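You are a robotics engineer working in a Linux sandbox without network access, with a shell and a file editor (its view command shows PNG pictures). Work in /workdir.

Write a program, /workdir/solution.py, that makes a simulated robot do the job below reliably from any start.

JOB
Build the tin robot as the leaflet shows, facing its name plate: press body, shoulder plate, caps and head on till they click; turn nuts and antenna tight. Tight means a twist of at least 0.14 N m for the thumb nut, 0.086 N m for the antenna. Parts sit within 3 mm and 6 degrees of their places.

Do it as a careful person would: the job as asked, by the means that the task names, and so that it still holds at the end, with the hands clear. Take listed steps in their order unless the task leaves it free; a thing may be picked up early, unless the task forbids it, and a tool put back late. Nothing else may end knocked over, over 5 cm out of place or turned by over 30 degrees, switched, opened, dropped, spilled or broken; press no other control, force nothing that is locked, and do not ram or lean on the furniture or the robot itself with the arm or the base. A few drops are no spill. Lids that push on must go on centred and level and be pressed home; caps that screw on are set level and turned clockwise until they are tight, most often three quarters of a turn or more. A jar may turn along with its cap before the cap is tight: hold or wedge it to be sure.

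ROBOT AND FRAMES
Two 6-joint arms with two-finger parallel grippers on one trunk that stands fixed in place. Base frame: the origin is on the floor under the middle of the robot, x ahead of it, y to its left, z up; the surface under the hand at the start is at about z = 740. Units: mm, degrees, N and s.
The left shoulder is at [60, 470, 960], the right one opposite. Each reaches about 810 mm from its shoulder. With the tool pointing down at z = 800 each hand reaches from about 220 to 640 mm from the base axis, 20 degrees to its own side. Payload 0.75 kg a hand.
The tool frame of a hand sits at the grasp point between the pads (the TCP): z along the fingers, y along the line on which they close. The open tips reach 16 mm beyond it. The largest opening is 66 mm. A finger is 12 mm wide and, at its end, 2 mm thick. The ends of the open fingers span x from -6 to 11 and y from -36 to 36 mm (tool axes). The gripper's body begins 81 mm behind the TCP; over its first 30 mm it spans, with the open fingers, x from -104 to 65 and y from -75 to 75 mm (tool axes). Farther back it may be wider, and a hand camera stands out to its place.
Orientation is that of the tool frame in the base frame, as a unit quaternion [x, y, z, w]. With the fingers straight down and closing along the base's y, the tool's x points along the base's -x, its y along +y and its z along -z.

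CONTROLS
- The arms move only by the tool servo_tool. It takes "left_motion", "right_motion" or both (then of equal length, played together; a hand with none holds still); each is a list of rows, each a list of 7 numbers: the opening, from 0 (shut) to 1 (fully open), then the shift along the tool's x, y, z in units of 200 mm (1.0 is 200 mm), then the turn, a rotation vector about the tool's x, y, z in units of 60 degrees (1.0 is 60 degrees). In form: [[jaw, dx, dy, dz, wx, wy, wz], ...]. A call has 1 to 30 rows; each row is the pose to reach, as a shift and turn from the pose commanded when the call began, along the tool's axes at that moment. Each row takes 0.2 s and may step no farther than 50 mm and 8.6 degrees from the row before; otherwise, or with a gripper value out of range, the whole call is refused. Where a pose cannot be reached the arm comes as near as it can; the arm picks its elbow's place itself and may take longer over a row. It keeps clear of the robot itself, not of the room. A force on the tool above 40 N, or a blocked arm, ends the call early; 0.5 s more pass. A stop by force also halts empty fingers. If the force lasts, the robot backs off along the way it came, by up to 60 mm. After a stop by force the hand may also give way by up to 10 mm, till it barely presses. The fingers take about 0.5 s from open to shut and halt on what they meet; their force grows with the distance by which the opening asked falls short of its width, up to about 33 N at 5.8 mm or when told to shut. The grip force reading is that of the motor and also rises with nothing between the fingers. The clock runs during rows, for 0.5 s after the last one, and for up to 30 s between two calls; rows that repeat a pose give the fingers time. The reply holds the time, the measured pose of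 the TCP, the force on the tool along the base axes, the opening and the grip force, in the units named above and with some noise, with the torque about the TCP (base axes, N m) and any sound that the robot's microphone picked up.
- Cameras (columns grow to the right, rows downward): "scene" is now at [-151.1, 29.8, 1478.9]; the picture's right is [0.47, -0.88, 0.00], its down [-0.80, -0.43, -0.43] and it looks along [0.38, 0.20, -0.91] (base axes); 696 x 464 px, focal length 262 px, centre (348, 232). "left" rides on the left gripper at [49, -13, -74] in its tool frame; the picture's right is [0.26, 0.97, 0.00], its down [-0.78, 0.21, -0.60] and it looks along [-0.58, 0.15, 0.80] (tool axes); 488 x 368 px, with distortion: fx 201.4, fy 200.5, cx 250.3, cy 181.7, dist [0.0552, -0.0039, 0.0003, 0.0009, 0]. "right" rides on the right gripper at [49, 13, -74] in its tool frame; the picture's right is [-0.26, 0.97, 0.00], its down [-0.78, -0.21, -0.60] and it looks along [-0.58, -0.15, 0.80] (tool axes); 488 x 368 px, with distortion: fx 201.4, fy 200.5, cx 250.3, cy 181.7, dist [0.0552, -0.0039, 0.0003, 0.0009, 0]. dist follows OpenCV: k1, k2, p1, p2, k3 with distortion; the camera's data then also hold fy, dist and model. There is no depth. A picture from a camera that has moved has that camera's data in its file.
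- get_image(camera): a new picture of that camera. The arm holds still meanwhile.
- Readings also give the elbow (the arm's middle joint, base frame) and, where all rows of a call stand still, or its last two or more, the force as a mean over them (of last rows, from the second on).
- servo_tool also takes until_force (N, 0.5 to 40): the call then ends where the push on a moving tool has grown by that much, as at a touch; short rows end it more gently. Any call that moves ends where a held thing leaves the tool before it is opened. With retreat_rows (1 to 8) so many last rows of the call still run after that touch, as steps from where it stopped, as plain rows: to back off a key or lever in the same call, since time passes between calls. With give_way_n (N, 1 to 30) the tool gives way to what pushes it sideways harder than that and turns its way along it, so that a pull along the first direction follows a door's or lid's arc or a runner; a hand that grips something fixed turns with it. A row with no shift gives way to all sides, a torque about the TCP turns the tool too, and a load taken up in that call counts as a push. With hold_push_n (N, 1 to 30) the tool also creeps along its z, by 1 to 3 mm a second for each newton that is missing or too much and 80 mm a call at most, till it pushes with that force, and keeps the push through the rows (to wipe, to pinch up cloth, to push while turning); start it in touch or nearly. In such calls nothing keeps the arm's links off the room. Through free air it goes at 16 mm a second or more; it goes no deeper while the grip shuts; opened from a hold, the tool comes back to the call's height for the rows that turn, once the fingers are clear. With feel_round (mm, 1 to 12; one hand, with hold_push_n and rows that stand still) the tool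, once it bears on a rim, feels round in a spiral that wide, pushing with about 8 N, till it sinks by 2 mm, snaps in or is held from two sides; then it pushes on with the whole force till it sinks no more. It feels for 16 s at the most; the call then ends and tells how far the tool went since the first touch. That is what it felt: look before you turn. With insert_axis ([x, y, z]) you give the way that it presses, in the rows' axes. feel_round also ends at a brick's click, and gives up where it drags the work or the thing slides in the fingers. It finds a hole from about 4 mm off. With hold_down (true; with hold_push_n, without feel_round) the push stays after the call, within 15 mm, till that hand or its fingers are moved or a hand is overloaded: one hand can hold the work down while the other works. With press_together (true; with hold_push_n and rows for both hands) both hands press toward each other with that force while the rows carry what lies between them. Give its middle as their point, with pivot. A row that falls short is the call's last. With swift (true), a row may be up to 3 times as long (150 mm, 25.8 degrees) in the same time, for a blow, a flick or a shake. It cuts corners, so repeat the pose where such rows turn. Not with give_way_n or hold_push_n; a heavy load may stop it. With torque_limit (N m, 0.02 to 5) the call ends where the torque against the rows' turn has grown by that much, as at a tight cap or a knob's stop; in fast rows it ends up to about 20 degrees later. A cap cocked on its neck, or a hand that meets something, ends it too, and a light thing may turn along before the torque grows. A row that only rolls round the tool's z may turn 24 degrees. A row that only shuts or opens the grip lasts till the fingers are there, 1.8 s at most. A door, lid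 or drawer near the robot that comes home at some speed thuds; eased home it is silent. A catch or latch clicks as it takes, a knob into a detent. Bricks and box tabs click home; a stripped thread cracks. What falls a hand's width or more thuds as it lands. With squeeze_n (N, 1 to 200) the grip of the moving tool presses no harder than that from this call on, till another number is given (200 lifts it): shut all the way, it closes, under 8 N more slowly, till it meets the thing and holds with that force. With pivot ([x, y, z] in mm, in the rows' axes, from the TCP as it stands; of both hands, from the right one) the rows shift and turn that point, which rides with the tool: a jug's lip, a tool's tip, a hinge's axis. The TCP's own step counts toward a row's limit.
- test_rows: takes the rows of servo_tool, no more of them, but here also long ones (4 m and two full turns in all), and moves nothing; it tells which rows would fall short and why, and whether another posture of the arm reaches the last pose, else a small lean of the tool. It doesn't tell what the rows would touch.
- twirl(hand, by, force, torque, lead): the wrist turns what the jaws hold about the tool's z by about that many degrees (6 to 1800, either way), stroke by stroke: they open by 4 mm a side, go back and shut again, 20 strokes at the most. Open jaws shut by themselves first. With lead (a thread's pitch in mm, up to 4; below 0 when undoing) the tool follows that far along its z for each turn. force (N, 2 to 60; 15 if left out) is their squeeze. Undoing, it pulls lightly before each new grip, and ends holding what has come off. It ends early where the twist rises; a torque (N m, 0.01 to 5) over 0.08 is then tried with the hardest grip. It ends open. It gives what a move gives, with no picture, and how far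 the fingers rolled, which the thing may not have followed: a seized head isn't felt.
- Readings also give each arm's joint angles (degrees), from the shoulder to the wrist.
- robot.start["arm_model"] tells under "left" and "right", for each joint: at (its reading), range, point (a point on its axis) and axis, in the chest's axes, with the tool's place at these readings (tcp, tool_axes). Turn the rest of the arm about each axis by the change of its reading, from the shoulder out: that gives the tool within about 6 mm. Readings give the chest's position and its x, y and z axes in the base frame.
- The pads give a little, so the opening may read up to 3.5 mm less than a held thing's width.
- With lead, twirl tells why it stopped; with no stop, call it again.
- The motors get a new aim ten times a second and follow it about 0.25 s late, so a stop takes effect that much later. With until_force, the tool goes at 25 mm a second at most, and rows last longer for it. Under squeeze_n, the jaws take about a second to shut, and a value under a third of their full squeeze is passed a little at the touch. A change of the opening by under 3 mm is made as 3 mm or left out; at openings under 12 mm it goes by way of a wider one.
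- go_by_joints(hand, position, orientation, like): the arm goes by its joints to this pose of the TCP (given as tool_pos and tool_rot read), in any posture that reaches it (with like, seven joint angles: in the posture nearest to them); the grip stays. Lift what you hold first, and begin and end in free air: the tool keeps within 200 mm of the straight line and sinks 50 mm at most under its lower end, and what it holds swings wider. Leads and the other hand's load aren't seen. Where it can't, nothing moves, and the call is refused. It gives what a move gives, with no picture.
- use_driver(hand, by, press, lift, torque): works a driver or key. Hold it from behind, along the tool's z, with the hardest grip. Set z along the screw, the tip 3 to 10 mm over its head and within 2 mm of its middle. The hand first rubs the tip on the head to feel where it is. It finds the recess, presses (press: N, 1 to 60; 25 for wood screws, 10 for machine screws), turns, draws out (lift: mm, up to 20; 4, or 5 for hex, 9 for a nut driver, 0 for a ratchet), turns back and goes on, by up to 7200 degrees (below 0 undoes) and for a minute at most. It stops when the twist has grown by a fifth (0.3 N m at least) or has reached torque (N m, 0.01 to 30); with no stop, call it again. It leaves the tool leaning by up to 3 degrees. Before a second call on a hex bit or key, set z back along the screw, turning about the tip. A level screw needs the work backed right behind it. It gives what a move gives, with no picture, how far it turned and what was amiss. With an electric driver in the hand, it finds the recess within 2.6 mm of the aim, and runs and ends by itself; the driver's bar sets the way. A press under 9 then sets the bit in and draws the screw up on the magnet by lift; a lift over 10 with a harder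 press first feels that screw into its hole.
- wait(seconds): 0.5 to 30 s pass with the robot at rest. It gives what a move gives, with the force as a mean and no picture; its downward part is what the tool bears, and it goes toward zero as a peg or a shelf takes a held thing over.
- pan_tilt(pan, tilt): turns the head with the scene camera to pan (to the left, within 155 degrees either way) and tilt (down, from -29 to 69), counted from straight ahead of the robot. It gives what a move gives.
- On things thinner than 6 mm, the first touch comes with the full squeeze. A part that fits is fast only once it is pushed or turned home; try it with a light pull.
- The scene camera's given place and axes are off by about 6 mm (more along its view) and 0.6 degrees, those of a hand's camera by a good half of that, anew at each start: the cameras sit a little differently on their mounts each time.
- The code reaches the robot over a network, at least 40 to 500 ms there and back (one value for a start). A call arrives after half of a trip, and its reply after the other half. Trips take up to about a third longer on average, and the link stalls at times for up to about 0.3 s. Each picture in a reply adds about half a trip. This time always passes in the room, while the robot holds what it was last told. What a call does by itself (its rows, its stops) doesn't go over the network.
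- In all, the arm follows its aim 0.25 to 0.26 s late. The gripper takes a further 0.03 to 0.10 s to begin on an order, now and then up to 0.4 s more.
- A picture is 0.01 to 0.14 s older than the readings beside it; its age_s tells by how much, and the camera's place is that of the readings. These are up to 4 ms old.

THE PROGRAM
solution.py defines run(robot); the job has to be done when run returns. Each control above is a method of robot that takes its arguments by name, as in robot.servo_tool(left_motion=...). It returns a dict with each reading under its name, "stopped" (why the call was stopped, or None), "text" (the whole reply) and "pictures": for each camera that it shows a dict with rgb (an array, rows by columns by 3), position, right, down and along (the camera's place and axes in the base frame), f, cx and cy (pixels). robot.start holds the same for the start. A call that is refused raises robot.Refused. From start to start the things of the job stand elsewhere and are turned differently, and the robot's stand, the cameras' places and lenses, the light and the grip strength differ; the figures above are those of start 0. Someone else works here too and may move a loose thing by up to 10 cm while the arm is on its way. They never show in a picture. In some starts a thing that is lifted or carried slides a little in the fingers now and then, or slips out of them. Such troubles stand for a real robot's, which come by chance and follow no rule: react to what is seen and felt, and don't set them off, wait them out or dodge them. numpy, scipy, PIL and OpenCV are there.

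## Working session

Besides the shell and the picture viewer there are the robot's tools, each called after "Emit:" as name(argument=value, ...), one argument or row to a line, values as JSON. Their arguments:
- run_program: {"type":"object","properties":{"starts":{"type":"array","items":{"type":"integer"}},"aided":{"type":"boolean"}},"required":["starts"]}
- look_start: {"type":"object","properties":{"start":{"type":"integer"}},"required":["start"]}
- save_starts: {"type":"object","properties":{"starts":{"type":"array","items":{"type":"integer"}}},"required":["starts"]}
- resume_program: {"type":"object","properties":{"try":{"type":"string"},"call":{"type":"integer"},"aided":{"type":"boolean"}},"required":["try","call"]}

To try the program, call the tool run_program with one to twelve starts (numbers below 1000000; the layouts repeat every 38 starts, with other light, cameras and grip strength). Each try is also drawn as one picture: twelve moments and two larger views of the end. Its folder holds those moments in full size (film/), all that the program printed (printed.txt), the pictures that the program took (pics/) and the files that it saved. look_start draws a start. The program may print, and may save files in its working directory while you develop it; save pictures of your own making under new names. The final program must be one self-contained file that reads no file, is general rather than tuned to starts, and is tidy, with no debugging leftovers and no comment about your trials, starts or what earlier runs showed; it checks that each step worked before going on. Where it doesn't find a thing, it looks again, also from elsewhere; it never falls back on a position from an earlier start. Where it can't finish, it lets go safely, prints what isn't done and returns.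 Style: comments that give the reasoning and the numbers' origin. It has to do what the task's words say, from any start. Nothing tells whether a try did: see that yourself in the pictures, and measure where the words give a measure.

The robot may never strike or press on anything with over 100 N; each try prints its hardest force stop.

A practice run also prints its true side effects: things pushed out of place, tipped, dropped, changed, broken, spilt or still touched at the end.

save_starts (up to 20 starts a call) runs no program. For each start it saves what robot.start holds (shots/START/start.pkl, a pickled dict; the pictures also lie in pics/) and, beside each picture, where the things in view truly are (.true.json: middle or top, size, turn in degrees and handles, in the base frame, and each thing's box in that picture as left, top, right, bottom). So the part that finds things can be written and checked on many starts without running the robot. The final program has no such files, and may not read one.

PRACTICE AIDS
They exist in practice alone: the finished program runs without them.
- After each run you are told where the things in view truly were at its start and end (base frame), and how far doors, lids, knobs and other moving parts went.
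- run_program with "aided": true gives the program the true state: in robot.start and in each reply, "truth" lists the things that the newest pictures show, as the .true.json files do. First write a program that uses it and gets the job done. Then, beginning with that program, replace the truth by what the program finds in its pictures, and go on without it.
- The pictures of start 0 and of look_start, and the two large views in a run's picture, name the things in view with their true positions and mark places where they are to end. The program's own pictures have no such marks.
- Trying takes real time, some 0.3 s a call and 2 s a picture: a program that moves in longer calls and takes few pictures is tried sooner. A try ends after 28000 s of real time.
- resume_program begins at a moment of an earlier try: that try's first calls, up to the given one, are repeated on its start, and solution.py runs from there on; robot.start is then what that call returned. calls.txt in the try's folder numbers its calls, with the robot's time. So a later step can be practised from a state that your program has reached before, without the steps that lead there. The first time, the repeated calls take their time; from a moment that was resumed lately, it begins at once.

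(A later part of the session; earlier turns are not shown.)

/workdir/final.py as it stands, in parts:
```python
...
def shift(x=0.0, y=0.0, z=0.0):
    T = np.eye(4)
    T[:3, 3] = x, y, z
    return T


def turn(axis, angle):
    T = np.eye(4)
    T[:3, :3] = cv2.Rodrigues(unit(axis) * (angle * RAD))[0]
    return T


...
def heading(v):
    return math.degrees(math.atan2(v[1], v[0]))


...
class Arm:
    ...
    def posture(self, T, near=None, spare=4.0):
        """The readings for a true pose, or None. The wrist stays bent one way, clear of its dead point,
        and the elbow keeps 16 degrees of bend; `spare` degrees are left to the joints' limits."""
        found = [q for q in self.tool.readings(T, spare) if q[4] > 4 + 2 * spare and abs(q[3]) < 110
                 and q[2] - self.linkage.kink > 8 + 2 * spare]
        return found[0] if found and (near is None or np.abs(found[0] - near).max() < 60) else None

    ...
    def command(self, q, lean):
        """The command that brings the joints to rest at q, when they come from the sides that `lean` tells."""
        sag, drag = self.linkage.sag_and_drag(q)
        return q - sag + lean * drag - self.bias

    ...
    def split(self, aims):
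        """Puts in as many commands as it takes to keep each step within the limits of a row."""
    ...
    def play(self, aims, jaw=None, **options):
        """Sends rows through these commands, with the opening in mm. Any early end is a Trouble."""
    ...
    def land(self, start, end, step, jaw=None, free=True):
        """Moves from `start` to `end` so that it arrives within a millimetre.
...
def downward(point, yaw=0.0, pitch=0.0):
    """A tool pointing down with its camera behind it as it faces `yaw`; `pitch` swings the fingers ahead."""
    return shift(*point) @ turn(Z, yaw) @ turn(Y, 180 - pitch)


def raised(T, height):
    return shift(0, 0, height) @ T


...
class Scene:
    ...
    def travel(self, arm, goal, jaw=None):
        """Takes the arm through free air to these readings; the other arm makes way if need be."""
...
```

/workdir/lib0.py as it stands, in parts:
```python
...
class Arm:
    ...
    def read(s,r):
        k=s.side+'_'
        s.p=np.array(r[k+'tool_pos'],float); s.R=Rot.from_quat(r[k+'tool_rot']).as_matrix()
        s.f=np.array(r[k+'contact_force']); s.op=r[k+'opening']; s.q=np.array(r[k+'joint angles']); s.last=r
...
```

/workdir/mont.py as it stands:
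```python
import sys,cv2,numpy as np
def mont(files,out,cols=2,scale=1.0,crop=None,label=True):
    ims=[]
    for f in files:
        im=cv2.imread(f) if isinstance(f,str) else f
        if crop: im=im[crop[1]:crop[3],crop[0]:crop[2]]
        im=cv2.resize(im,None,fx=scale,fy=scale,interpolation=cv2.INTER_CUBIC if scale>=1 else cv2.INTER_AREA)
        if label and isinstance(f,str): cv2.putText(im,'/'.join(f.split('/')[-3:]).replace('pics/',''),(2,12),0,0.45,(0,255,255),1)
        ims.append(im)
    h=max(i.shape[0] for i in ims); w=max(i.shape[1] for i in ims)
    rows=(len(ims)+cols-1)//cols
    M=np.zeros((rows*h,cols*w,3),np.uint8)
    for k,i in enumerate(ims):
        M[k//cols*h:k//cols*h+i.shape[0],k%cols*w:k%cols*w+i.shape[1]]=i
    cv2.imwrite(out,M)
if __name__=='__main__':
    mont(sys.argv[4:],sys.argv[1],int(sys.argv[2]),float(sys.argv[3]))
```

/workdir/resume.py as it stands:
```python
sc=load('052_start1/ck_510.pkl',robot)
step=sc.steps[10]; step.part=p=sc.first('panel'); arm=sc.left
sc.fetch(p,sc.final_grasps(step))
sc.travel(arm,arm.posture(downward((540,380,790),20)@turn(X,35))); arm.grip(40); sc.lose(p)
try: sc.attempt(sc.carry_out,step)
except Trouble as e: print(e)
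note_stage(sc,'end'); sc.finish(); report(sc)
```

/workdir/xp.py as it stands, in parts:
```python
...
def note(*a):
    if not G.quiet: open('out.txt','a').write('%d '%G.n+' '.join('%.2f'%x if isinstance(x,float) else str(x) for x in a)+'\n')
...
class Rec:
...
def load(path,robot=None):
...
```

```bash
cd /workdir; cat src/d_kin.py; sed -n 1,272p src/f_scene.py
```

```text
# ---------------------------------------------------------------------------
# The arm's geometry, and how its true pose differs from its readings.
# ---------------------------------------------------------------------------

class Linkage:
    """Forward and inverse kinematics of one arm, with the lengths taken from robot.start['arm_model']."""

    def __init__(self, start, side):
        model = start['arm_model'][side]
        joints = [0, 1, 3, 4, 5, 6]     # The third entry is a joint that this arm doesn't have.
        points, at = np.array(model['point'])[joints], np.array(model['at'])[joints]
        self.limits = np.array(model['range'], float)[joints]
        self.sign = np.sign(model['axis'][0][2])
        self.shoulder = points[1] + [0, 0, round(start['chest position'][2], -1)]
        self.upper, self.fore, self.hand = np.linalg.norm(
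            [points[2] - points[1], points[4] - points[2], model['tcp'] - points[4]], axis=1)
        upper = points[2] - points[1]
        self.kink = math.degrees(math.atan2(upper[:2] @ turn(Z, self.sign * at[0])[:2, 0], upper[2])) - at[1]

    def frames(self, q):
        """The tool's pose, and the axes of the six joints with a point on each."""
        waist = turn(Z, self.sign * q[0])
        elbow = self.shoulder + (waist @ turn(Y, q[1] + self.kink))[:3, 2] * self.upper
        forearm = waist @ turn(Y, q[1] + q[2] - 90) @ turn(X, self.sign * q[3])
        wrist = elbow + forearm[:3, 0] * self.fore
        axes = forearm @ turn(Y, q[4] + 90) @ turn(Z, self.sign * q[5])
        return (pose(wrist + axes[:3, 2] * self.hand, axes),
                np.array([self.sign * Z, waist[:3, 1], waist[:3, 1], self.sign * forearm[:3, 0], forearm[:3, 1],
                          self.sign * axes[:3, 2]]),
                np.array([self.shoulder, self.shoulder, elbow, wrist, wrist, wrist]))

    def tool(self, q):
        return self.frames(q)[0]

    def slopes(self, q):
        """The tool's pose, and its step along its own axes for one degree of each joint."""
        T, axes, points = self.frames(q)
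        R = T[:3, :3]
        return T, np.r_[R.T @ np.cross(axes, T[:3, 3] - points).T * RAD, R.T @ axes.T]

    def sag_and_drag(self, q):
        """How far each joint settles from its command under the arm's weight, and how far friction makes it trail.

        Both are in degrees, and grow with the levers of the elbow, the wrist and the tool about the joint."""
        T, axes, points = self.frames(q)
        masses = np.array([points[2], points[3], T[:3, 3]])
        levers = np.cross(masses[None] - points[:, None], axes[:, None])[..., 2] / 300
        load, elbow_load = levers[1] @ [0.3, 0.5, 0.5], levers[2] @ [0, 0.5, 0.5]
        return (np.array([0, 0.69 * load + 0.05, 0.5 * elbow_load + 0.1, 1.1 * levers[3, 2], 0.5 * levers[4, 2] + 0.08, 0]),
                np.array([0.34, 0.3 + 0.33 * abs(load), 0.5, 0.17, 0.1, 0.26]))

    def solve(self, T):
        """The joint angles that reach the pose with the elbow up: one set for each way that the wrist can bend."""
        wrist = T[:3, 3] - T[:3, 2] * self.hand - self.shoulder
        span = np.linalg.norm(wrist)
        if not 60 < span < self.upper + self.fore - 1:
            return []
        lift = math.acos((self.upper ** 2 + span ** 2 - self.fore ** 2) / (2 * self.upper * span)) / RAD
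        bend = math.acos((self.upper ** 2 + self.fore ** 2 - span ** 2) / (2 * self.upper * self.fore)) / RAD
        waist = heading(wrist)
        shoulder, elbow = angle_between(wrist, Z) - lift - self.kink, 180 - bend + self.kink
        M = (turn(Z, waist) @ turn(Y, shoulder + elbow - 90))[:3, :3].T @ T[:3, :3]
        pitch = angle_between(M[:, 2], X)
        first, last = heading([-M[2, 2], M[1, 2]]), heading([M[0, 0] * -1, M[0, 1]])
        found = []
        for flip in (0, 180):
            found.append(wrap(np.array([self.sign * waist, shoulder, elbow, self.sign * (first + flip),
                                        -pitch if flip else pitch, self.sign * (last + flip)])))
        return sorted(found, key=lambda q: abs(q[3]))


class TrueTool:
    """The true pose of a tool, as a guess of 24 numbers: what the six joints' readings lack, how the arm's
    foot and the hand are off, and a small rest that holds only near the present posture."""

    SPREAD = [1, 1, 1, 3, 3, 3] + [8, 8, 8, 0.5, 0.5, 0.5] + [1, 1, 1, 0.4, 0.4, 0.4] + [0.6, 0.6, 0.6, 0.2, 0.2, 0.2]

    def __init__(self, linkage):
        self.linkage = linkage
        self.value = np.zeros(24)
        self.q = self.known = None

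    def move(self, step):
        self.value = self.value + step

    def away_from(self, value):
        return self.value - value

    def at(self, q):
        """The true pose of the tool at these readings, and how it steps with the 24 numbers."""
        T, by_joint = self.linkage.slopes(q + self.value[:6])
        foot = shift(*self.linkage.shoulder)
        T = foot @ from_step(self.value[6:12]) @ inv(foot) @ T @ from_step(self.value[12:18] + self.value[18:])
        return T, np.c_[by_joint, adjoint(inv(T) @ foot), np.eye(6), np.eye(6)]

    def link(self):
        if self.known is None or self.known[0] is not self.value or self.known[1] is not self.q:
            self.known = self.value, self.q, self.at(self.q)
        return self.known[2]

    def readings(self, T, margin=0.0):
        """The joint readings at which the true tool has this pose."""
        foot = shift(*self.linkage.shoulder)
        T = foot @ inv(from_step(self.value[6:12])) @ inv(foot) @ T @ inv(from_step(self.value[12:18] + self.value[18:]))
        found = [q - self.value[:6] for q in self.linkage.solve(T)]
        # The shoulder's limit is what ends the reach on the table, so less is kept in hand there.
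        margin = margin * np.array([1, 0.25, 1, 1, 1, 1])
        low, high = self.linkage.limits.T
        return [q for q in found if (q > low + margin).all() and (q < high - margin).all()]


# ---------------------------------------------------------------------------
# What the program knows of the table, and how the arms move over it.
# ---------------------------------------------------------------------------

def downward(point, yaw=0.0, pitch=0.0):
    """A tool pointing down with its camera behind it as it faces `yaw`; `pitch` swings the fingers ahead."""
    return shift(*point) @ turn(Z, yaw) @ turn(Y, 180 - pitch)


def raised(T, height):
    return shift(0, 0, height) @ T


class Part:
    """A thing on the table, in a hand or in its place; its chain leads from the base frame to it."""

    def __init__(self, kind):
        self.kind, self.shape = kind, SHAPES[kind]
        self.guess, self.links = None, []       # It has no guess while it is missing.
        self.host = None                        # The part or arm that it rides on.
        self.built = kind == 'stand'
        self.ups = RESTS[kind][:1]              # Which of its directions may be upward.

    @property
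    def chain(self):
        host = self.host
        return ([] if host is None else [host.tool] if isinstance(host, Arm) else host.chain) + self.links

    @property
    def root(self):
        return self.host.root if isinstance(self.host, Part) else self

    @property
    def T(self):
        return follow(self.chain)[0]

    @property
    def centre(self):
        return apply(self.T, self.shape.centre)


class Scene:
    def __init__(self, robot):
        self.robot, self.belief = robot, Belief()
        self.left, self.right = self.arms = [Arm(robot, side, self.belief) for side in ('left', 'right')]
        self.left.other, self.right.other = self.right, self.left
        self.fixtures = [(np.eye(4), DECK)]     # The poses and shapes of what is only in the way.
        self.table = None                       # The outline of the table's top, as far as it was seen.
        self.kit = [Part(kind) for kind in SHAPES for _ in range(2 if kind in TWINS else 1)]
        for part in self.kit:
            if part.kind in RACKED:
                self.put(part, self.first('rack'), shift(*RACKED[part.kind]), [1, 0.5, 0.5, 2, 1, 1])
        for arm in self.arms:
            self.belief.fit(self.fingers(arm, arm, 1.0), (14, 8, 4, 2))

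    @property
    def parts(self):
        """The parts whose places are known."""
        return [part for part in self.kit if part.root.guess]

    def first(self, kind):
        return next(part for part in self.kit if part.kind == kind)

    def put(self, part, host, T, spread, about=None):
        """Gives the part a new guess: T in the frame of its host, which is a part, an arm or None for the table.

        The spread counts along the host's axes, and its turns are about the part's middle or the point `about`."""
        self.forget(part)
        middle = shift(*(apply(T, part.shape.centre) if about is None else about))
        part.guess = self.belief.add(Guess(middle), spread)
        part.host, part.links = host, [part.guess, inv(middle) @ T]
        if host in self.arms:
            host.held = part

    def lay(self, part, T, slack=3.0, spin=4.0):
        self.put(part, None, T, [slack, slack, 0.15, 0.1, 0.1, spin])
        part.ups = [T[2, :3]]

    def forget(self, part):
        self.belief.drop(part.guess)
        if part.host in self.arms:
            part.host.held = None
        part.guess, part.links, part.host = None, [], None

    def lose(self, part):
        """A part that fell or was struck may lie any way up."""
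        self.forget(part)
        part.ups = RESTS[part.kind]

    # Looking.

    def fingers(self, viewer, arm, weight=0.0):
        chain = [Back(viewer.mount)] + ([] if arm is viewer else [Back(viewer.tool), arm.tool])
        return [Sighting(viewer.picture, FINGERS[s], chain + [shift(0, s * arm.opening / 2, 0)], weight) for s in BOTH]

    def sightings(self, viewer, wanted):
        """The wanted parts as the viewer's last picture should show them, followed by all that may hide them."""
        eye = [Back(viewer.mount), Back(viewer.tool)]
        found = [Sighting(viewer.picture, part.shape, eye + part.chain) for part in wanted]
        found += [Sighting(viewer.picture, part.shape, eye + part.chain, 0.0) for part in self.parts if part not in wanted]
        found += [Sighting(viewer.picture, PALM, eye + [viewer.other.tool], 0.0)]
        return found + self.fingers(viewer, viewer) + self.fingers(viewer, viewer.other)

    def snap(self, viewer, parts, reach):
        """Shifts the guesses so that the parts cover the right colours, up to `reach` pixels away."""
        sightings = self.sightings(viewer, parts)
        offset, _ = best_shift(sightings, reach)
        first = sightings[0]
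        chain = first.chain + [shift(*first.shape.centre)]
        T, cov = follow(chain)[0], self.belief.cov
        ray = viewer.picture.rays(viewer.picture.project(T[:3, 3]) + offset)[0]
        self.belief.pin(chain, pose(ray * np.linalg.norm(T[:3, 3]), T), [1.5, 1.5, 1.5, 99, 99, 99])
        self.belief.cov = cov

    def fit(self, viewers, parts, reaches=(6, 3, 2), search=0):
        """Fits the parts to the viewers' last pictures. Returns the share of each part's edges that was found.

        A part that isn't found must not bend the calibration, so the fit is then made again without it."""
        saved = self.belief.save()
        if search:
            self.snap(viewers[0], parts, search)
        views = [self.sightings(viewer, parts) for viewer in viewers]
        jump = self.belief.fit([s for view in views for s in view], reaches)
        seen = {part: sum(view[k].seen for view in views) for k, part in enumerate(parts)}
        found = {part: sum(view[k].seen * view[k].support for view in views) / max(seen[part], 8)
                 for k, part in enumerate(parts)}
        note_fit(self, viewers, views, parts, found, seen, jump)
        self.hidden = [part for part in parts if seen[part] < 8]
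        good = [part for part in parts if found[part] > FOUND or part in self.hidden]
        if len(good) < len(parts):
            self.belief.restore(saved)
            if good:
                self.belief.fit([s for viewer in viewers for s in self.sightings(viewer, good)], reaches)
        return found

    def look(self, viewers, parts, **how):
        for viewer in viewers:
            viewer.shoot()
        return self.fit(viewers, parts, **how)

    def aimed(self, arm, point, axes, distance, spot=(0, -0.2)):
        """The tool's pose with these axes that has the point in view just beyond the fingertips."""
        return pose(point - axes[:3, :3] @ apply(arm.mount.value, unit([*spot, 1]) * distance), axes)

    # Keeping clear.

    def obstacles(self, skip=()):
        return [(part.T, part.shape) for part in self.parts
                if part not in skip and not isinstance(part.host, Arm)] + self.fixtures

    def load(self, arm):
        """The balls of what the arm holds, in the tool's axes."""
        return moved(inv(arm.T) @ arm.held.T, arm.held.shape.balls) if arm.held else np.zeros((0, 4))

    def gaps(self, arm, balls, obstacles, others=None):
        """How far each ball is from the table, the obstacles, the arm's own foot and the other arm (up to 30 mm)."""
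        P, r = balls[:, :3], balls[:, 3]
        gaps = np.minimum(P[:, 2] - TABLE_Z - r, 30)
        for T, shape in obstacles:
            gaps = np.minimum(gaps, shape.gaps(apply(inv(T), P), r))
        foot = np.linalg.norm(P[:, :2] - arm.linkage.shoulder[:2], axis=1) - r - 110
        gaps = np.minimum(gaps, np.where(r < Arm.GIRTH, np.maximum(foot, P[:, 2] - r - arm.linkage.shoulder[2] - 50), 30))
        if others is None:
            others = np.r_[arm.other.balls(), moved(arm.other.T, self.load(arm.other))]
        if len(others):
            # The robot refuses moves that bring its arms within some 20 mm of each other.
            gaps = np.minimum(gaps, (cdist(P, others[:, :3]) - others[:, 3]).min(1) - r - 20)
        return gaps

    def free(self, arm, corners, obstacles, margin, ends=(0, -1)):
        """Whether a path of readings keeps the margin clear of everything, or as much as its given ends allow."""
        path = [corners[0]]
        for a, b in zip(corners, corners[1:]):
            path += list(np.linspace(a, b, 2 + int((np.abs(b - a) * [10, 10, 7, 4, 4, 2]).sum() / 14))[1:])
        load, opening = self.load(arm), max(arm.opening, arm.jaw)
        balls = np.array([np.r_[arm.balls(q, opening), moved(arm.tool.at(q)[0], load)] for q in path])
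        gaps = self.gaps(arm, balls.reshape(-1, 4), obstacles).reshape(len(path), -1)
        wanted = np.full(gaps.shape, margin)
        for end in ends:
            away = np.linalg.norm(balls[..., :3] - balls[end, :, :3], axis=2)
            wanted = np.minimum(wanted, gaps[end].min() - 1.5 + 0.12 * away)
        return (gaps >= wanted).all()

    def exits(self, arm, q, height, obstacles, margin):
        """Yields free ways from q up to a height: straight up, toward the shoulder or out to a side."""
        T = arm.tool.at(q)[0]
        inward = heading(arm.linkage.shoulder - T[:3, 3])
        for angle, length in ((0, 0), (0, 50), (90, 60), (-90, 60), (180, 60), (0, 120), (60, 130), (-60, 130), (0, 220)):
            aside = shift(*(turn(Z, inward + angle)[:3, 0] * length))
            low, top = (arm.posture(aside @ raised(T, max(z - T[2, 3], 0)), q, 1.0) for z in (0, height))
            for way in ([q, top], [q, low, top]):
                if all(p is not None for p in way) and self.free(arm, way, obstacles, margin, [0]):
                    yield way
                    break

    def route(self, arm, goal):
        """The lowest free path: a part that slips has the least way to fall."""
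        obstacles = self.obstacles()
        for margin in (15.0, 7.0):
            if self.free(arm, [arm.q, goal], obstacles, margin):
                return [goal]
            for height in (815, 860, 910, 970, 1040, 1120):
                ups, downs = (list(islice(self.exits(arm, q, height, obstacles, margin), 3)) for q in (arm.q, goal))
                for up, down in product(ups, downs):
                    if self.free(arm, [up[-1], down[-1]], obstacles, margin):
                        return up[1:] + down[::-1]
        return None

    def travel(self, arm, goal, jaw=None):
        """Takes the arm through free air to these readings; the other arm makes way if need be."""
        if goal is None:
            raise Trouble('a place is out of reach of the %s arm' % arm.side)
        if not arm.sure:
            arm.regain_aim()
        corners = self.route(arm, goal)
        if corners is None and not self.parked(arm.other) and not arm.other.held:
            self.park(arm.other)
            corners = self.route(arm, goal)
        if corners is None:
            raise Trouble('no free way was found for the %s arm' % arm.side)
        aims, last = [], arm.q
        for q in corners:
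            if np.abs(q - last).max() > 0.2 or q is goal:
                # The arm follows 0.25 s late; a repeated row keeps it from cutting the corner.
                aims += arm.lead([q], last) * (1 if q is goal else 2)
                last = q
        arm.play(aims, jaw)

    def rest_posture(self, arm):
        """High up and on the arm's own side, with the wrist rolled as it is."""
        inward = -np.sign(arm.linkage.shoulder[1])
        return np.array([arm.linkage.sign * inward * 10, -12, 100, 0, 85, arm.q[5]])

    def parked(self, arm):
        return np.abs(arm.q - self.rest_posture(arm)).max() < 4

    def park(self, arm):
        if not self.parked(arm):
            goal = self.rest_posture(arm)
            if self.route(arm, goal) is None:
                raise Trouble('the %s arm has no free way out' % arm.side)
            self.travel(arm, goal)

    def watch(self, viewer, point, subjects, worker_postures=()):
        """Brings the viewer's camera to where it sees the most of the subjects from the side, clear of the other arm."""
        worker, obstacles = viewer.other, self.obstacles()
        others = np.concatenate([worker.balls(q) for q in [worker.q, *worker_postures]]
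                                + [moved(worker.T, self.load(worker))])
        facing = heading(point - viewer.linkage.shoulder)
        sightings = [s for s in self.sightings(viewer, subjects) if s.chain[1:2] and isinstance(s.chain[1], Back)]
        places = [follow(s.chain[2:])[0] for s in sightings]
        own, options = self.fingers(viewer, viewer), []
        for yaw in facing + np.arange(-75, 76, 15):
            for pitch in (45, 30, 15, 60):
                for distance in (190, 215, 240, 280):
                    T = self.aimed(viewer, point, downward(point, yaw, pitch), distance)
                    q = viewer.posture(T)
                    if q is None or self.gaps(viewer, viewer.balls(q), obstacles, others).min() < 12:
                        continue
                    for s, place in zip(sightings, places):
                        s.chain = [inv(T @ viewer.mount.value) @ place]
                    lay_out(sightings + own, 5)
                    merit = np.sqrt([s.weights.sum() for s in sightings[:len(subjects)]]).prod() ** (1 / len(subjects))
                    options.append((merit * (1 - np.abs(q - viewer.q).sum() / 3000), q))
                    break
        for _, q in sorted(options, key=lambda option: -option[0])[:4]:
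            if self.route(viewer, q) is not None:
                self.travel(viewer, q, Arm.FULL)
                return True
        return False
```

```bash
cd /workdir; python - <<'E'
import glob,re,collections
st=collections.defaultdict(list)
for d in sorted(glob.glob('runs/0[45]*')):
    try: L=open(d+'/out.txt').read().split('\n')
    except: continue
    kind=None; seq=''
    for l in L:
        m=re.search(r'CHECKPOINT held (\w+)',l)
        if m:
            if kind and seq: st[kind].append(d[5:8]+':'+seq)
            kind=m.group(1); seq=''
        m=re.search(r'peck depth (\S+) push (\S+) \[\s*(\S+)\s+(\S+)',l)
        if m and kind: seq+='+' if float(m.group(1))>2.3 else '-'
        if ' scrub 0.50' in l: seq+='s'
    if kind and seq: st[kind].append(d[5:8]+':'+seq)
for k,v in st.items(): print(k,' '.join(x[4:] for x in v))
E
python - <<'E'
import os; os.chdir('/workdir')
from xp import *
sc=load('056_start45/ck_501.pkl')
print([t for t in sc.truth if 'motor' in t['name'] or 'body' in t['name']])
E
grep -A3 "def truth_pose" -A28 dev.py
```

```text
19 -+
foot +++ +++ +++ +++ -+++ -+++ +++ +++ +++ +++ +++ --s++ -+++ +++ +++ --s--s+ --s--s+ -+-++ +++ +++ +++ +++ +++ +++
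leg --s+ ++ ++ ++ -++ ++ ++ ++ ++ -++ ++ ++ -++ ++ ++ ++ ++ ++ ++ -++ ++
hip -+-+ ++ ++ ++ ++ ++ ++ ++ ++
nut + + + --s + + + + + + -+ + + --s --s + + +
body + + + + -+ + + + +
motor ++ +--s ++ +--s +--s ++ +--s--s--s +--s--s--s +--s--s--s +--s--s--s +-+ +--s--s--s
key ++ ++++++ ++ ++ -++ ++ -++
shoulder + --s + + +
arm +--s +-+ +--s ++ ++ +--s ++ +--s +-+ -++
cap + + -+ + + --s + -+ + --s--s
ring ++ +-+ +--s +--s
head + + + +
crown -+ --s -+ +
antenna + -+ + +
[{'name': 'spring motor', 'centre': [371.0, 222.0, 892.0], 'size': [36.0, 26.0, 34.0], 'yaw': -40.0, 'tilt': 3, 'foot_top_z': [874.0, 909.0]}, {'name': 'robot body', 'centre': [366.0, 218.0, 859.0], 'size': [80.0, 56.0, 72.0], 'yaw': -40.0, 'tilt': 0, 'foot_top_z': [823.0, 895.0]}]
def truth_pose(t):
    n=NAME[t['name']]; T=shift(*t['centre'])@turn(Z,t['yaw'])@turn(X,t['tilt'])@shift(*-SHAPES[n].centre)
    if n not in('panel','key') and t['foot_top_z'][0]<742:
        T[2,3]+=740-(apply(T,SHAPES[n].vertices)[:,2].min() if t['tilt']>45 else T[2,3])
    return n,T
```

```bash
cd /workdir; python - <<'E'
import glob,re,collections
st=collections.defaultdict(list)
for d in sorted(glob.glob('runs/0[45]*')):
    try: L=open(d+'/out.txt').read().split('\n')
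    except: continue
    kind=None; seq=[]
    for l in L+['CHECKPOINT held x']:
        m=re.search(r'CHECKPOINT held (\w+)',l)
        if m:
            if kind and seq: st[kind].append(d[5:8]+': '+' '.join(seq[:7]))
            kind=m.group(1); seq=[]
        m=re.search(r'(peck|scrub \S+) depth (\S+) push (\S+) \[\s*(\S+)\s+(\S+)',l)
        if m and kind:
            ok=float(m.group(2))>(2.3 if m.group(1)=='peck' else 1.5)
            if m.group(1)=='peck' or ok: seq.append('%s%s(%.1f,%.1f|%s)'%('+' if ok else '-',m.group(1)[0].replace('p',''),float(m.group(4)),float(m.group(5)),m.group(2)))
for k in ('motor','arm','ring','crown','cap'):
    print(k); print('\n'.join(st[k]))
E
```

```text
motor
051: +(-0.6,1.6|4.4) +(-0.3,0.2|4.4)
051: +(-0.1,0.1|4.2) -(-1.6,-1.4|1.4) -(0.1,0.4|1.4) +s(-0.7,-0.6|4.9)
051: +(0.3,-0.2|5.1) +(-0.2,-0.1|4.3)
054: +(0.1,1.3|4.3) -(-1.7,-1.4|1.3) -(1.9,-0.4|1.1) +s(-0.9,-0.5|2.6)
054: +(0.2,-0.3|4.1) -(1.3,-0.1|0.8) -(0.8,0.6|1.3) +s(0.4,1.0|3.9)
054: +(-0.7,0.6|4.3) +(0.2,-0.2|4.1)
056: +(0.4,0.1|3.6) -(-1.2,-0.0|0.8) -(1.6,-1.3|0.9) -(0.4,-1.2|0.4) -(-0.3,-0.3|0.8) -(-0.1,-1.1|0.3) -(-0.0,-0.2|0.7)
056: +(-0.6,0.2|4.3) -(-0.8,-2.1|1.0) -(-0.9,-0.2|0.9) -(0.7,-0.1|0.5) -(-0.5,-0.8|0.5) -(-0.6,-0.7|0.4) -(-0.0,-0.0|0.4)
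056: +(-1.0,0.5|3.7) -(-0.4,-2.3|0.8) -(-2.2,0.4|1.0) -(-0.0,-1.4|0.8) -(-0.8,-0.8|0.7) -(-0.2,-0.5|0.2) -(0.2,0.2|0.2)
056: +(-0.4,-0.0|3.6) -(-0.9,-0.6|0.9) -(-0.6,-0.7|0.9) -(-0.0,-0.8|0.5) -(-0.5,0.1|0.4) -(-0.0,-0.4|-0.0) -(0.4,-0.5|-0.0)
056: +(1.0,0.5|4.7) -(1.1,0.8|0.9) +(-0.5,0.2|5.3)
056: +(0.4,0.3|4.0) -(0.6,0.4|0.5) -(-0.2,0.5|0.3) -(0.6,0.2|0.9) -(0.4,0.2|1.0) -(0.6,-0.7|0.4) -(0.7,0.8|1.0)
arm
051: +(0.7,0.2|5.0) -(3.5,-0.5|-8.4) -(5.2,-0.1|-8.5) +s(0.8,-0.5|3.5)
051: +(-1.6,-1.3|4.7) -(-1.3,-2.6|-0.3) +(-2.4,-0.5|3.8)
054: +(-0.3,0.6|3.0) -(-1.0,-0.7|-1.0) -(-1.0,0.2|-1.0) +s(-0.1,-0.4|3.8)
054: +(-0.1,-0.9|4.2) +(-1.0,-0.7|4.0)
054: +(0.5,0.5|3.6) +(0.3,-0.1|2.9)
054: +(-0.1,0.3|4.1) -(0.3,0.8|-0.2) -(0.5,-0.1|-0.1) +s(-0.6,-0.0|4.3)
054: +(0.3,-0.7|4.8) +(0.4,-0.1|8.2)
054: +(-0.2,-0.3|3.7) -(-0.2,0.1|0.4) -(-0.0,0.4|0.1) +s(-0.5,0.1|3.5)
056: +(0.4,0.4|3.2) -(1.1,0.6|-1.0) +(-0.4,-0.1|4.5)
056: -(0.5,1.2|0.2) +(-0.3,-0.9|3.8) +(-1.1,-0.7|3.8)
ring
051: +(0.2,-1.1|4.4) +(-0.3,-0.7|3.1)
054: +(-0.9,-0.2|3.5) -(-1.4,-0.8|-0.2) +(0.1,-0.6|3.8)
054: +(0.6,-0.4|3.7) -(0.5,0.6|-0.3) -(0.9,0.1|-0.7) +s(0.1,0.3|1.8)
054: +(0.4,0.3|4.3) -(-0.1,0.7|-0.5) -(0.4,0.6|-0.9) +s(0.3,-0.1|3.5)
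crown
051: -(2.6,-2.4|0.0) +(-0.1,0.3|4.1)
054: -(-1.4,-1.6|-1.0) -(-0.8,0.9|-1.0) +s(-0.9,-0.4|3.0)
054: -(1.3,-0.3|-0.1) +(-0.5,-0.2|3.3)
054: +(0.2,0.1|3.3)
cap
051: +(-0.8,-0.8|6.6)
051: +(-0.6,-0.6|3.4)
054: -(-2.1,-0.8|-0.1) +(0.3,-0.5|3.7)
054: +(-1.1,-0.2|6.3)
054: +(1.2,-0.1|6.3)
054: -(0.0,0.5|0.4) -(0.1,-0.1|0.4) +s(-0.8,0.7|3.2)
054: +(0.3,0.2|3.7)
054: -(0.8,1.6|-0.3) +(-0.5,-0.7|6.5)
056: +(0.7,-1.5|6.3)
056: -(2.7,0.2|-0.1) -(1.0,-0.4|-0.1) -(1.6,0.6|-0.2) -(1.6,-2.2|-0.3)
```

```bash
cd /workdir; python - <<'E'
import glob,re,numpy as np
R=[]
for d in sorted(glob.glob('runs/05[46]*')):
    for l in open(d+'/out.txt'):
        m=re.search(r'grasp miss \[(.*?)\]',l)
        if m: R.append([float(x) for x in m.group(1).split()])
R=np.array(R); print(len(R),R.mean(0).round(2),R.std(0).round(2),np.percentile(abs(R),[50,90],axis=0).round(2))
E
grep -E "peck|scrub|lined up|CHECKPOINT|slid|fit" runs/056_start13/out.txt | sed -n '/held motor/,$p' | cut -c1-190 | head -14; awk '$1>=474 && $1<=480' runs/056_start13/joints.txt | cut -c1-260
```

```text
190 [ 0.36 -0.06  0.18  0.03  0.03 -0.02] [1.39 1.28 1.25 0.17 0.2  0.2 ] [[0.73 0.62 0.67 0.12 0.11 0.13]
 [2.51 2.49 1.99 0.29 0.32 0.34]]
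468 CHECKPOINT held motor real 1312
470     fit l motor 0.76/113 body 0.78/115 stand 0.85/58 leg 0.00/0 leg 0.00/0 hip 0.00/0 nut 0.00/0 nut 0.00/0 jump 1.8
474     fit lr motor 0.77/158 body 0.79/202 stand 0.84/123 leg 0.62/5 leg 0.70/6 hip 0.81/44 nut 0.00/0 nut 0.00/0 jump 2.3
474   lined up 50.28 [ 2.2  -1.18  0.    0.28 -0.28 -0.4 ] [0.25 0.23 0.35 0.36 0.46 0.34]
475   peck depth 3.6 push 2.0 [ 0.41  0.12  0.   -0.07  0.18  0.08] [0. 0. 0.]
476   slid 20.40 19.64 [ 0.72  0.51  0.   -0.08  0.1   0.34] 0.50
478   peck depth 0.8 push 16.5 [-1.24 -0.01  0.   -0.46  0.29 -0.07] [0. 0. 0.]
480   peck depth 0.9 push 16.8 [ 1.62 -1.34  0.   -0.48  0.41  0.05] [0.62 0.01 0.  ]
481   scrub 0.50 depth -0.1 push 4.7 [ 0.61 -2.27  0.   -0.36  0.31  0.25] [-5.   6.3  4.7]
482   scrub 1.00 depth -0.0 push 2.3 [-0.77 -3.25  0.   -0.36  0.43  0.24] [-3.   1.9  2.3]
483   scrub 1.50 depth -0.1 push -1.8 [ 0.66 -1.67  0.   -0.37  0.4   0.27] [ 4.6 -4.2 -1.8]
484   scrub 2.00 depth -0.1 push 3.2 [ 0.47 -2.42  0.   -0.67  0.38  1.29] [-3.6  4.7  3.2]
485   scrub 2.50 depth 0.0 push 3.8 [-1.43 -2.89  0.   -0.19  0.18  1.96] [-6.   4.5  3.8]
486   scrub 3.00 depth 0.1 push 0.8 [ 1.49 -4.05  0.   -0.69  0.47  1.64] [ 4.9 -5.3  0.8]
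475.000 1.000 1.000 41.889 12.436 98.240 -2.445 70.458 -148.067 42.188 12.260 97.970 -2.360 70.514 -147.849 1.000 1.000 1.000 1.000 -1.000 1.000 -0.052 -0.764 -0.702 -0.184 -0.071 -0.070
476.000 1.000 1.000 41.912 13.770 100.370 -2.494 67.020 -147.773 42.180 13.554 99.881 -2.348 67.313 -147.863 1.000 1.000 1.000 1.000 -1.000 1.000 -0.028 -0.164 -0.143 -0.089 0.011 -0.082
477.000 1.000 1.000 42.021 14.290 100.415 -2.345 66.460 -148.151 42.173 14.183 100.665 -2.337 65.899 -147.872 1.000 1.000 1.000 1.000 -1.000 1.000 0.081 -4.340 -2.735 -0.120 0.329 0.045
478.000 1.000 1.000 42.132 14.040 100.806 -2.554 65.895 -147.941 42.171 14.487 101.014 -2.674 65.246 -147.875 1.000 1.000 1.000 -1.000 -1.000 1.000 0.127 -6.298 -3.611 -0.082 0.638 -0.049
479.000 1.000 1.000 41.684 13.987 100.865 -2.562 66.029 -148.281 42.098 14.120 100.756 -2.334 65.869 -147.945 1.000 1.000 1.000 1.000 -1.000 1.000 0.059 -4.273 -2.699 -0.073 0.233 0.007
480.000 1.000 1.000 41.637 13.894 101.040 -2.462 65.723 -148.354 42.096 14.425 101.105 -2.331 65.216 -147.948 1.000 1.000 1.000 1.000 -1.000 1.000 -0.363 -6.324 -3.290 -0.350 0.900 0.032
```

```bash
cd /workdir; cat devsol.py; cat dev.py | head -30; cat > e3.py <<'E'
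from xp import *
def run(robot):
    sc=Job(Rec(robot)); arm=sc.left; rng=np.random.default_rng(int(os.getcwd().split('start')[-1]))
    p=[(400,230,930),(470,300,900),(330,160,960),(440,180,900)][int(os.getcwd().split('start')[-1])%4]
    T0=downward(p,heading(np.array(p)-arm.linkage.shoulder)+rng.uniform(-60,60))
    sc.travel(arm,arm.posture(raised(T0,20)),30)
    def err(T): return (arm.T[:3,3]-T[:3,3])@turn(Z,heading(T[:3,3]-arm.linkage.shoulder))[:3,:3]
    def creep(T,rows=3):
        q=arm.posture(T,arm.q,.5); d=q-arm.q
        back=(d*arm.lean<-0.03)|(arm.lean==0)
        arm.lean=np.where(back,np.sign(d),arm.lean)
        aim=np.where(back,arm.command(q,0.8*arm.lean),arm.aim+d)
        a0=np.where(back,aim-d,arm.aim)
        arm.play(list(np.linspace(a0,aim,rows+1)[1:]))
        return back*1
    for k in range(14):
        T=shift(*rng.uniform(-1,1,2),0)@T0
        arm.land(raised(T,12),raised(T,6),1.6,free=k<3); note('L',err(raised(T,6)),arm.q-arm.posture(raised(T,6)),arm.lean)
        b=creep(raised(T,3)); note('C1',err(raised(T,3)),arm.q-arm.posture(raised(T,3)),b)
        b=creep(raised(T,1.5)); note('C2',err(raised(T,1.5)),arm.q-arm.posture(raised(T,1.5)),b)
        b=creep(raised(T,0)); note('C3',err(raised(T,0)),arm.q-arm.posture(raised(T,0)),b)
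    for s in (1,-1):
        for k in range(14):
            arm.play([arm.aim+[s*0.1,0,0,0,0,0]]); note('W',arm.aim[0],arm.q[0],arm.aim[0]-arm.q[0])
E
cp e3.py solution.py
```

```text
import sys; sys.path.insert(0,'/workdir')
from xp import *
def run(robot):
    if robot.start['time_s']>1:
        exec(open('/workdir/resume.py').read(),dict(globals(),robot=Rec(robot))); return
    sc=Job(Rec(robot)); sc.run(); note_stage(sc,'end'); report(sc)
import glob as _g, pickle, sys, os, time, json
for _f in sorted(_g.glob('/workdir/src/*.py')): exec(compile(open(_f).read(),_f,'exec'))
from mont import mont
np.set_printoptions(linewidth=200,suppress=True,precision=2)
def overlay(sightings,scale=3,crop=True,pad=12,size=None,flip=True):
    pic=sightings[0].picture
    im=cv2.resize(np.clip(pic.rgb[:,:,::-1],0,255).astype(np.uint8),None,fx=scale,fy=scale,interpolation=cv2.INTER_CUBIC)
    act=lay_out(sightings,2.0); pts=[]
    for s in act:
        s.find_edges(3); s.pull(.9)
        for uv,sh in zip(s.uv,s.shares):
            p=(uv+.5)*scale-.5; pts.append(p)
            cv2.circle(im,(int(p[0]*16),int(p[1]*16)),12,(0,255,0) if sh>.4 else (255,0,255),-1,cv2.LINE_AA,4)
    if crop and pts:
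        pts=np.array(pts); lo=pts.min(0); hi=pts.max(0); c=(lo+hi)/2; h=int(max(hi-lo)/2+pad*scale)
        im=cv2.getRectSubPix(im,(2*h,2*h),(round(c[0])-.5,round(c[1])-.5))
    if size: im=cv2.resize(im,(size,int(size*im.shape[0]/im.shape[1])),interpolation=cv2.INTER_AREA if im.shape[1]>size else cv2.INTER_CUBIC)
    return cv2.rotate(im,cv2.ROTATE_180) if flip else im
NAME={'robot stand':'stand','robot foot':'foot','robot leg':'leg','hip plate':'hip','spring motor':'motor','chest panel':'panel','winding key':'key','robot arm':'arm','neck ring':'ring','crown disc':'crown','thumb nut':'nut','robot body':'body','shoulder plate':'shoulder','robot head':'head','shoulder cap':'cap','antenna':'antenna'}
def truth_pose(t):
    n=NAME[t['name']]; T=shift(*t['centre'])@turn(Z,t['yaw'])@turn(X,t['tilt'])@shift(*-SHAPES[n].centre)
    if n not in('panel','key') and t['foot_top_z'][0]<742:
        T[2,3]+=740-(apply(T,SHAPES[n].vertices)[:,2].min() if t['tilt']>45 else T[2,3])
    return n,T
```

Emit:
run_program(
  starts=[0,1,2,3],
)

```text
start 0: the program crashed; ended at 0 s after 0 calls; force stops 0; side effects: none; picture: runs/057_start0/film.png
truly, at the start (base frame, mm): robot stand middle [496.0, 127.0, 790.0], turned 49.0 degrees; robot foot middle [300.0, 320.0, 748.0], turned -51.0 degrees; robot leg middle [343.0, 3.0, 763.0], turned -14.0 degrees; robot foot middle [555.0, 260.0, 748.0], turned -166.0 degrees; robot leg middle [470.0, 261.0, 763.0], turned 135.0 degrees; hip plate middle [373.0, 565.0, 745.0], turned 111.0 degrees; spring motor middle [377.0, 466.0, 757.0], turned 111.0 degrees; chest panel middle [578.0, 450.0, 761.0], turned -87.0 degrees; winding key middle [582.0, 376.0, 763.0], turned -87.0 degrees; robot arm middle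 [412.0, -134.0, 748.0], turned 71.0 degrees; robot arm middle [283.0, -153.0, 748.0], turned 163.0 degrees; neck ring middle [313.0, -52.0, 745.0], turned -49.0 degrees; crown disc middle [562.0, -118.0, 745.0], turned 82.0 degrees; thumb nut middle [534.0, 606.0, 747.0], turned 100.0 degrees; robot body middle [456.0, 381.0, 768.0], turned 177.0 degrees; shoulder plate middle [337.0, 145.0, 758.0], turned 123.0 degrees
truly, at the end (base frame, mm): robot stand middle [496.0, 127.0, 790.0], turned 49.0 degrees; robot foot middle [300.0, 320.0, 748.0], turned -51.0 degrees; robot leg middle [343.0, 3.0, 763.0], turned -14.0 degrees; robot foot middle [555.0, 260.0, 748.0], turned -166.0 degrees; robot leg middle [470.0, 261.0, 763.0], turned 135.0 degrees; hip plate middle [373.0, 565.0, 745.0], turned 111.0 degrees; spring motor middle [377.0, 466.0, 757.0], turned 111.0 degrees; chest panel middle [578.0, 450.0, 761.0], turned -87.0 degrees; winding key middle [582.0, 376.0, 763.0], turned -87.0 degrees; robot arm middle [412.0, -134.0, 748.0], turned 71.0 degrees; robot arm middle [283.0, -153.0, 748.0], turned 163.0 degrees; neck ring middle [313.0, -52.0, 745.0], turned -49.0 degrees; crown disc middle [562.0, -118.0, 745.0], turned 82.0 degrees; thumb nut middle [534.0, 606.0, 747.0], turned 100.0 degrees; robot body middle [456.0, 381.0, 768.0], turned 177.0 degrees; shoulder plate middle [337.0, 145.0, 758.0], turned 123.0 degrees
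Traceback (most recent call last):
  File "solution.py", line 1, in <module>
    from xp import *
ModuleNotFoundError: No module named 'xp'

start 1: the program crashed; ended at 0 s after 0 calls; force stops 0; side effects: none; picture: runs/057_start1/film.png
truly, at the start (base frame, mm): robot stand middle [489.0, 116.0, 790.0], turned -177.0 degrees; robot foot middle [393.0, 305.0, 748.0], turned -141.0 degrees; robot leg middle [586.0, 477.0, 763.0], turned -105.0 degrees; robot foot middle [474.0, 220.0, 748.0], turned 0.0 degrees; robot leg middle [605.0, 87.0, 763.0], turned 138.0 degrees; hip plate middle [367.0, 602.0, 745.0], turned 95.0 degrees; spring motor middle [568.0, 559.0, 757.0], turned -65.0 degrees; chest panel middle [642.0, 342.0, 761.0], turned -81.0 degrees; winding key middle [654.0, 269.0, 763.0], turned -81.0 degrees; robot arm middle [515.0, -204.0, 748.0], turned 7.0 degrees; robot arm middle [432.0, -275.0, 748.0], turned -129.0 degrees; neck ring middle [302.0, 112.0, 745.0], turned -15.0 degrees; crown disc middle [695.0, -225.0, 745.0], turned -131.0 degrees; thumb nut middle [359.0, 518.0, 747.0], turned 39.0 degrees; thumb nut middle [635.0, 161.0, 747.0], turned 78.0 degrees; robot body middle [392.0, 399.0, 768.0], turned 173.0 degrees
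truly, at the end (base frame, mm): robot stand middle [489.0, 116.0, 790.0], turned -177.0 degrees; robot foot middle [393.0, 305.0, 748.0], turned -141.0 degrees; robot leg middle [586.0, 477.0, 763.0], turned -105.0 degrees; robot foot middle [474.0, 220.0, 748.0], turned 0.0 degrees; robot leg middle [605.0, 87.0, 763.0], turned 138.0 degrees; hip plate middle [367.0, 602.0, 745.0], turned 95.0 degrees; spring motor middle [568.0, 559.0, 757.0], turned -65.0 degrees; chest panel middle [642.0, 342.0, 761.0], turned -81.0 degrees; winding key middle [654.0, 269.0, 763.0], turned -81.0 degrees; robot arm middle [515.0, -204.0, 748.0], turned 7.0 degrees; robot arm middle [432.0, -275.0, 748.0], turned -129.0 degrees; neck ring middle [302.0, 112.0, 745.0], turned -15.0 degrees; crown disc middle [695.0, -225.0, 745.0], turned -131.0 degrees; thumb nut middle [359.0, 518.0, 747.0], turned 39.0 degrees; thumb nut middle [635.0, 161.0, 747.0], turned 78.0 degrees; robot body middle [392.0, 399.0, 768.0], turned 173.0 degrees
Traceback (most recent call last):
  File "solution.py", line 1, in <module>
    from xp import *
ModuleNotFoundError: No module named 'xp'

start 2: the program crashed; ended at 0 s after 0 calls; force stops 0; side effects: none; picture: runs/057_start2/film.png
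truly, at the start (base frame, mm): robot stand middle [475.0, 29.0, 790.0], turned -95.0 degrees; robot foot middle [521.0, 264.0, 748.0], turned -156.0 degrees; robot leg middle [671.0, 47.0, 763.0], turned -9.0 degrees; robot foot middle [592.0, 347.0, 748.0], turned -48.0 degrees; robot leg middle [516.0, 180.0, 763.0], turned -92.0 degrees; hip plate middle [430.0, 351.0, 745.0], turned -161.0 degrees; spring motor middle [699.0, 303.0, 757.0], turned 168.0 degrees; chest panel middle [604.0, 251.0, 761.0], turned -82.0 degrees; winding key middle [615.0, 177.0, 763.0], turned -82.0 degrees; robot arm middle [568.0, -372.0, 748.0], turned 58.0 degrees; robot arm middle [396.0, -356.0, 748.0], turned -167.0 degrees; neck ring middle [363.0, 76.0, 745.0], turned -170.0 degrees; crown disc middle [485.0, -180.0, 745.0], turned -145.0 degrees; thumb nut middle [605.0, -55.0, 747.0], turned -95.0 degrees; thumb nut middle [333.0, 11.0, 747.0], turned -154.0 degrees; robot body middle [598.0, 529.0, 768.0], turned 73.0 degrees
truly, at the end (base frame, mm): robot stand middle [475.0, 29.0, 790.0], turned -95.0 degrees; robot foot middle [521.0, 264.0, 748.0], turned -156.0 degrees; robot leg middle [671.0, 47.0, 763.0], turned -9.0 degrees; robot foot middle [592.0, 347.0, 748.0], turned -48.0 degrees; robot leg middle [516.0, 180.0, 763.0], turned -92.0 degrees; hip plate middle [430.0, 351.0, 745.0], turned -161.0 degrees; spring motor middle [699.0, 303.0, 757.0], turned 168.0 degrees; chest panel middle [604.0, 251.0, 761.0], turned -82.0 degrees; winding key middle [615.0, 177.0, 763.0], turned -82.0 degrees; robot arm middle [568.0, -372.0, 748.0], turned 58.0 degrees; robot arm middle [396.0, -356.0, 748.0], turned -167.0 degrees; neck ring middle [363.0, 76.0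, 745.0], turned -170.0 degrees; crown disc middle [485.0, -180.0, 745.0], turned -145.0 degrees; thumb nut middle [605.0, -55.0, 747.0], turned -95.0 degrees; thumb nut middle [333.0, 11.0, 747.0], turned -154.0 degrees; robot body middle [598.0, 529.0, 768.0], turned 73.0 degrees
Traceback (most recent call last):
  File "solution.py", line 1, in <module>
    from xp import *
ModuleNotFoundError: No module named 'xp'

start 3: the program crashed; ended at 0 s after 0 calls; force stops 0; side effects: none; picture: runs/057_start3/film.png
truly, at the start (base frame, mm): robot stand middle [559.0, 45.0, 790.0], turned -39.0 degrees; robot foot middle [455.0, -97.0, 748.0], turned 44.0 degrees; robot leg middle [441.0, 79.0, 763.0], turned 130.0 degrees; robot foot middle [338.0, 103.0, 748.0], turned 16.0 degrees; robot leg middle [421.0, 24.0, 763.0], turned 74.0 degrees; hip plate middle [340.0, 282.0, 745.0], turned 147.0 degrees; spring motor middle [444.0, 322.0, 757.0], turned 92.0 degrees; chest panel middle [596.0, 330.0, 761.0], turned -71.0 degrees; winding key middle [620.0, 260.0, 763.0], turned -71.0 degrees; robot arm middle [432.0, -406.0, 748.0], turned 162.0 degrees; robot arm middle [354.0, -268.0, 748.0], turned 71.0 degrees; neck ring middle [615.0, -71.0, 745.0], turned 76.0 degrees; crown disc middle [593.0, -230.0, 745.0], turned -167.0 degrees; thumb nut middle [478.0, 447.0, 747.0], turned 61.0 degrees; thumb nut middle [485.0, 395.0, 747.0], turned 124.0 degrees; robot body middle [470.0, 216.0, 768.0], turned -51.0 degrees
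truly, at the end (base frame, mm): robot stand middle [559.0, 45.0, 790.0], turned -39.0 degrees; robot foot middle [455.0, -97.0, 748.0], turned 44.0 degrees; robot leg middle [441.0, 79.0, 763.0], turned 130.0 degrees; robot foot middle [338.0, 103.0, 748.0], turned 16.0 degrees; robot leg middle [421.0, 24.0, 763.0], turned 74.0 degrees; hip plate middle [340.0, 282.0, 745.0], turned 147.0 degrees; spring motor middle [444.0, 322.0, 757.0], turned 92.0 degrees; chest panel middle [596.0, 330.0, 761.0], turned -71.0 degrees; winding key middle [620.0, 260.0, 763.0], turned -71.0 degrees; robot arm middle [432.0, -406.0, 748.0], turned 162.0 degrees; robot arm middle [354.0, -268.0, 748.0], turned 71.0 degrees; neck ring middle [615.0, -71.0, 745.0], turned 76.0 degrees; crown disc middle [593.0, -230.0, 745.0], turned -167.0 degrees; thumb nut middle [478.0, 447.0, 747.0], turned 61.0 degrees; thumb nut middle [485.0, 395.0, 747.0], turned 124.0 degrees; robot body middle [470.0, 216.0, 768.0], turned -51.0 degrees
Traceback (most recent call last):
  File "solution.py", line 1, in <module>
    from xp import *
ModuleNotFoundError: No module named 'xp'
```

```bash
cd /workdir; sed -i "1i import sys; sys.path.insert(0,'/workdir')" e3.py; cp e3.py solution.py
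```

```text
(no output)
```

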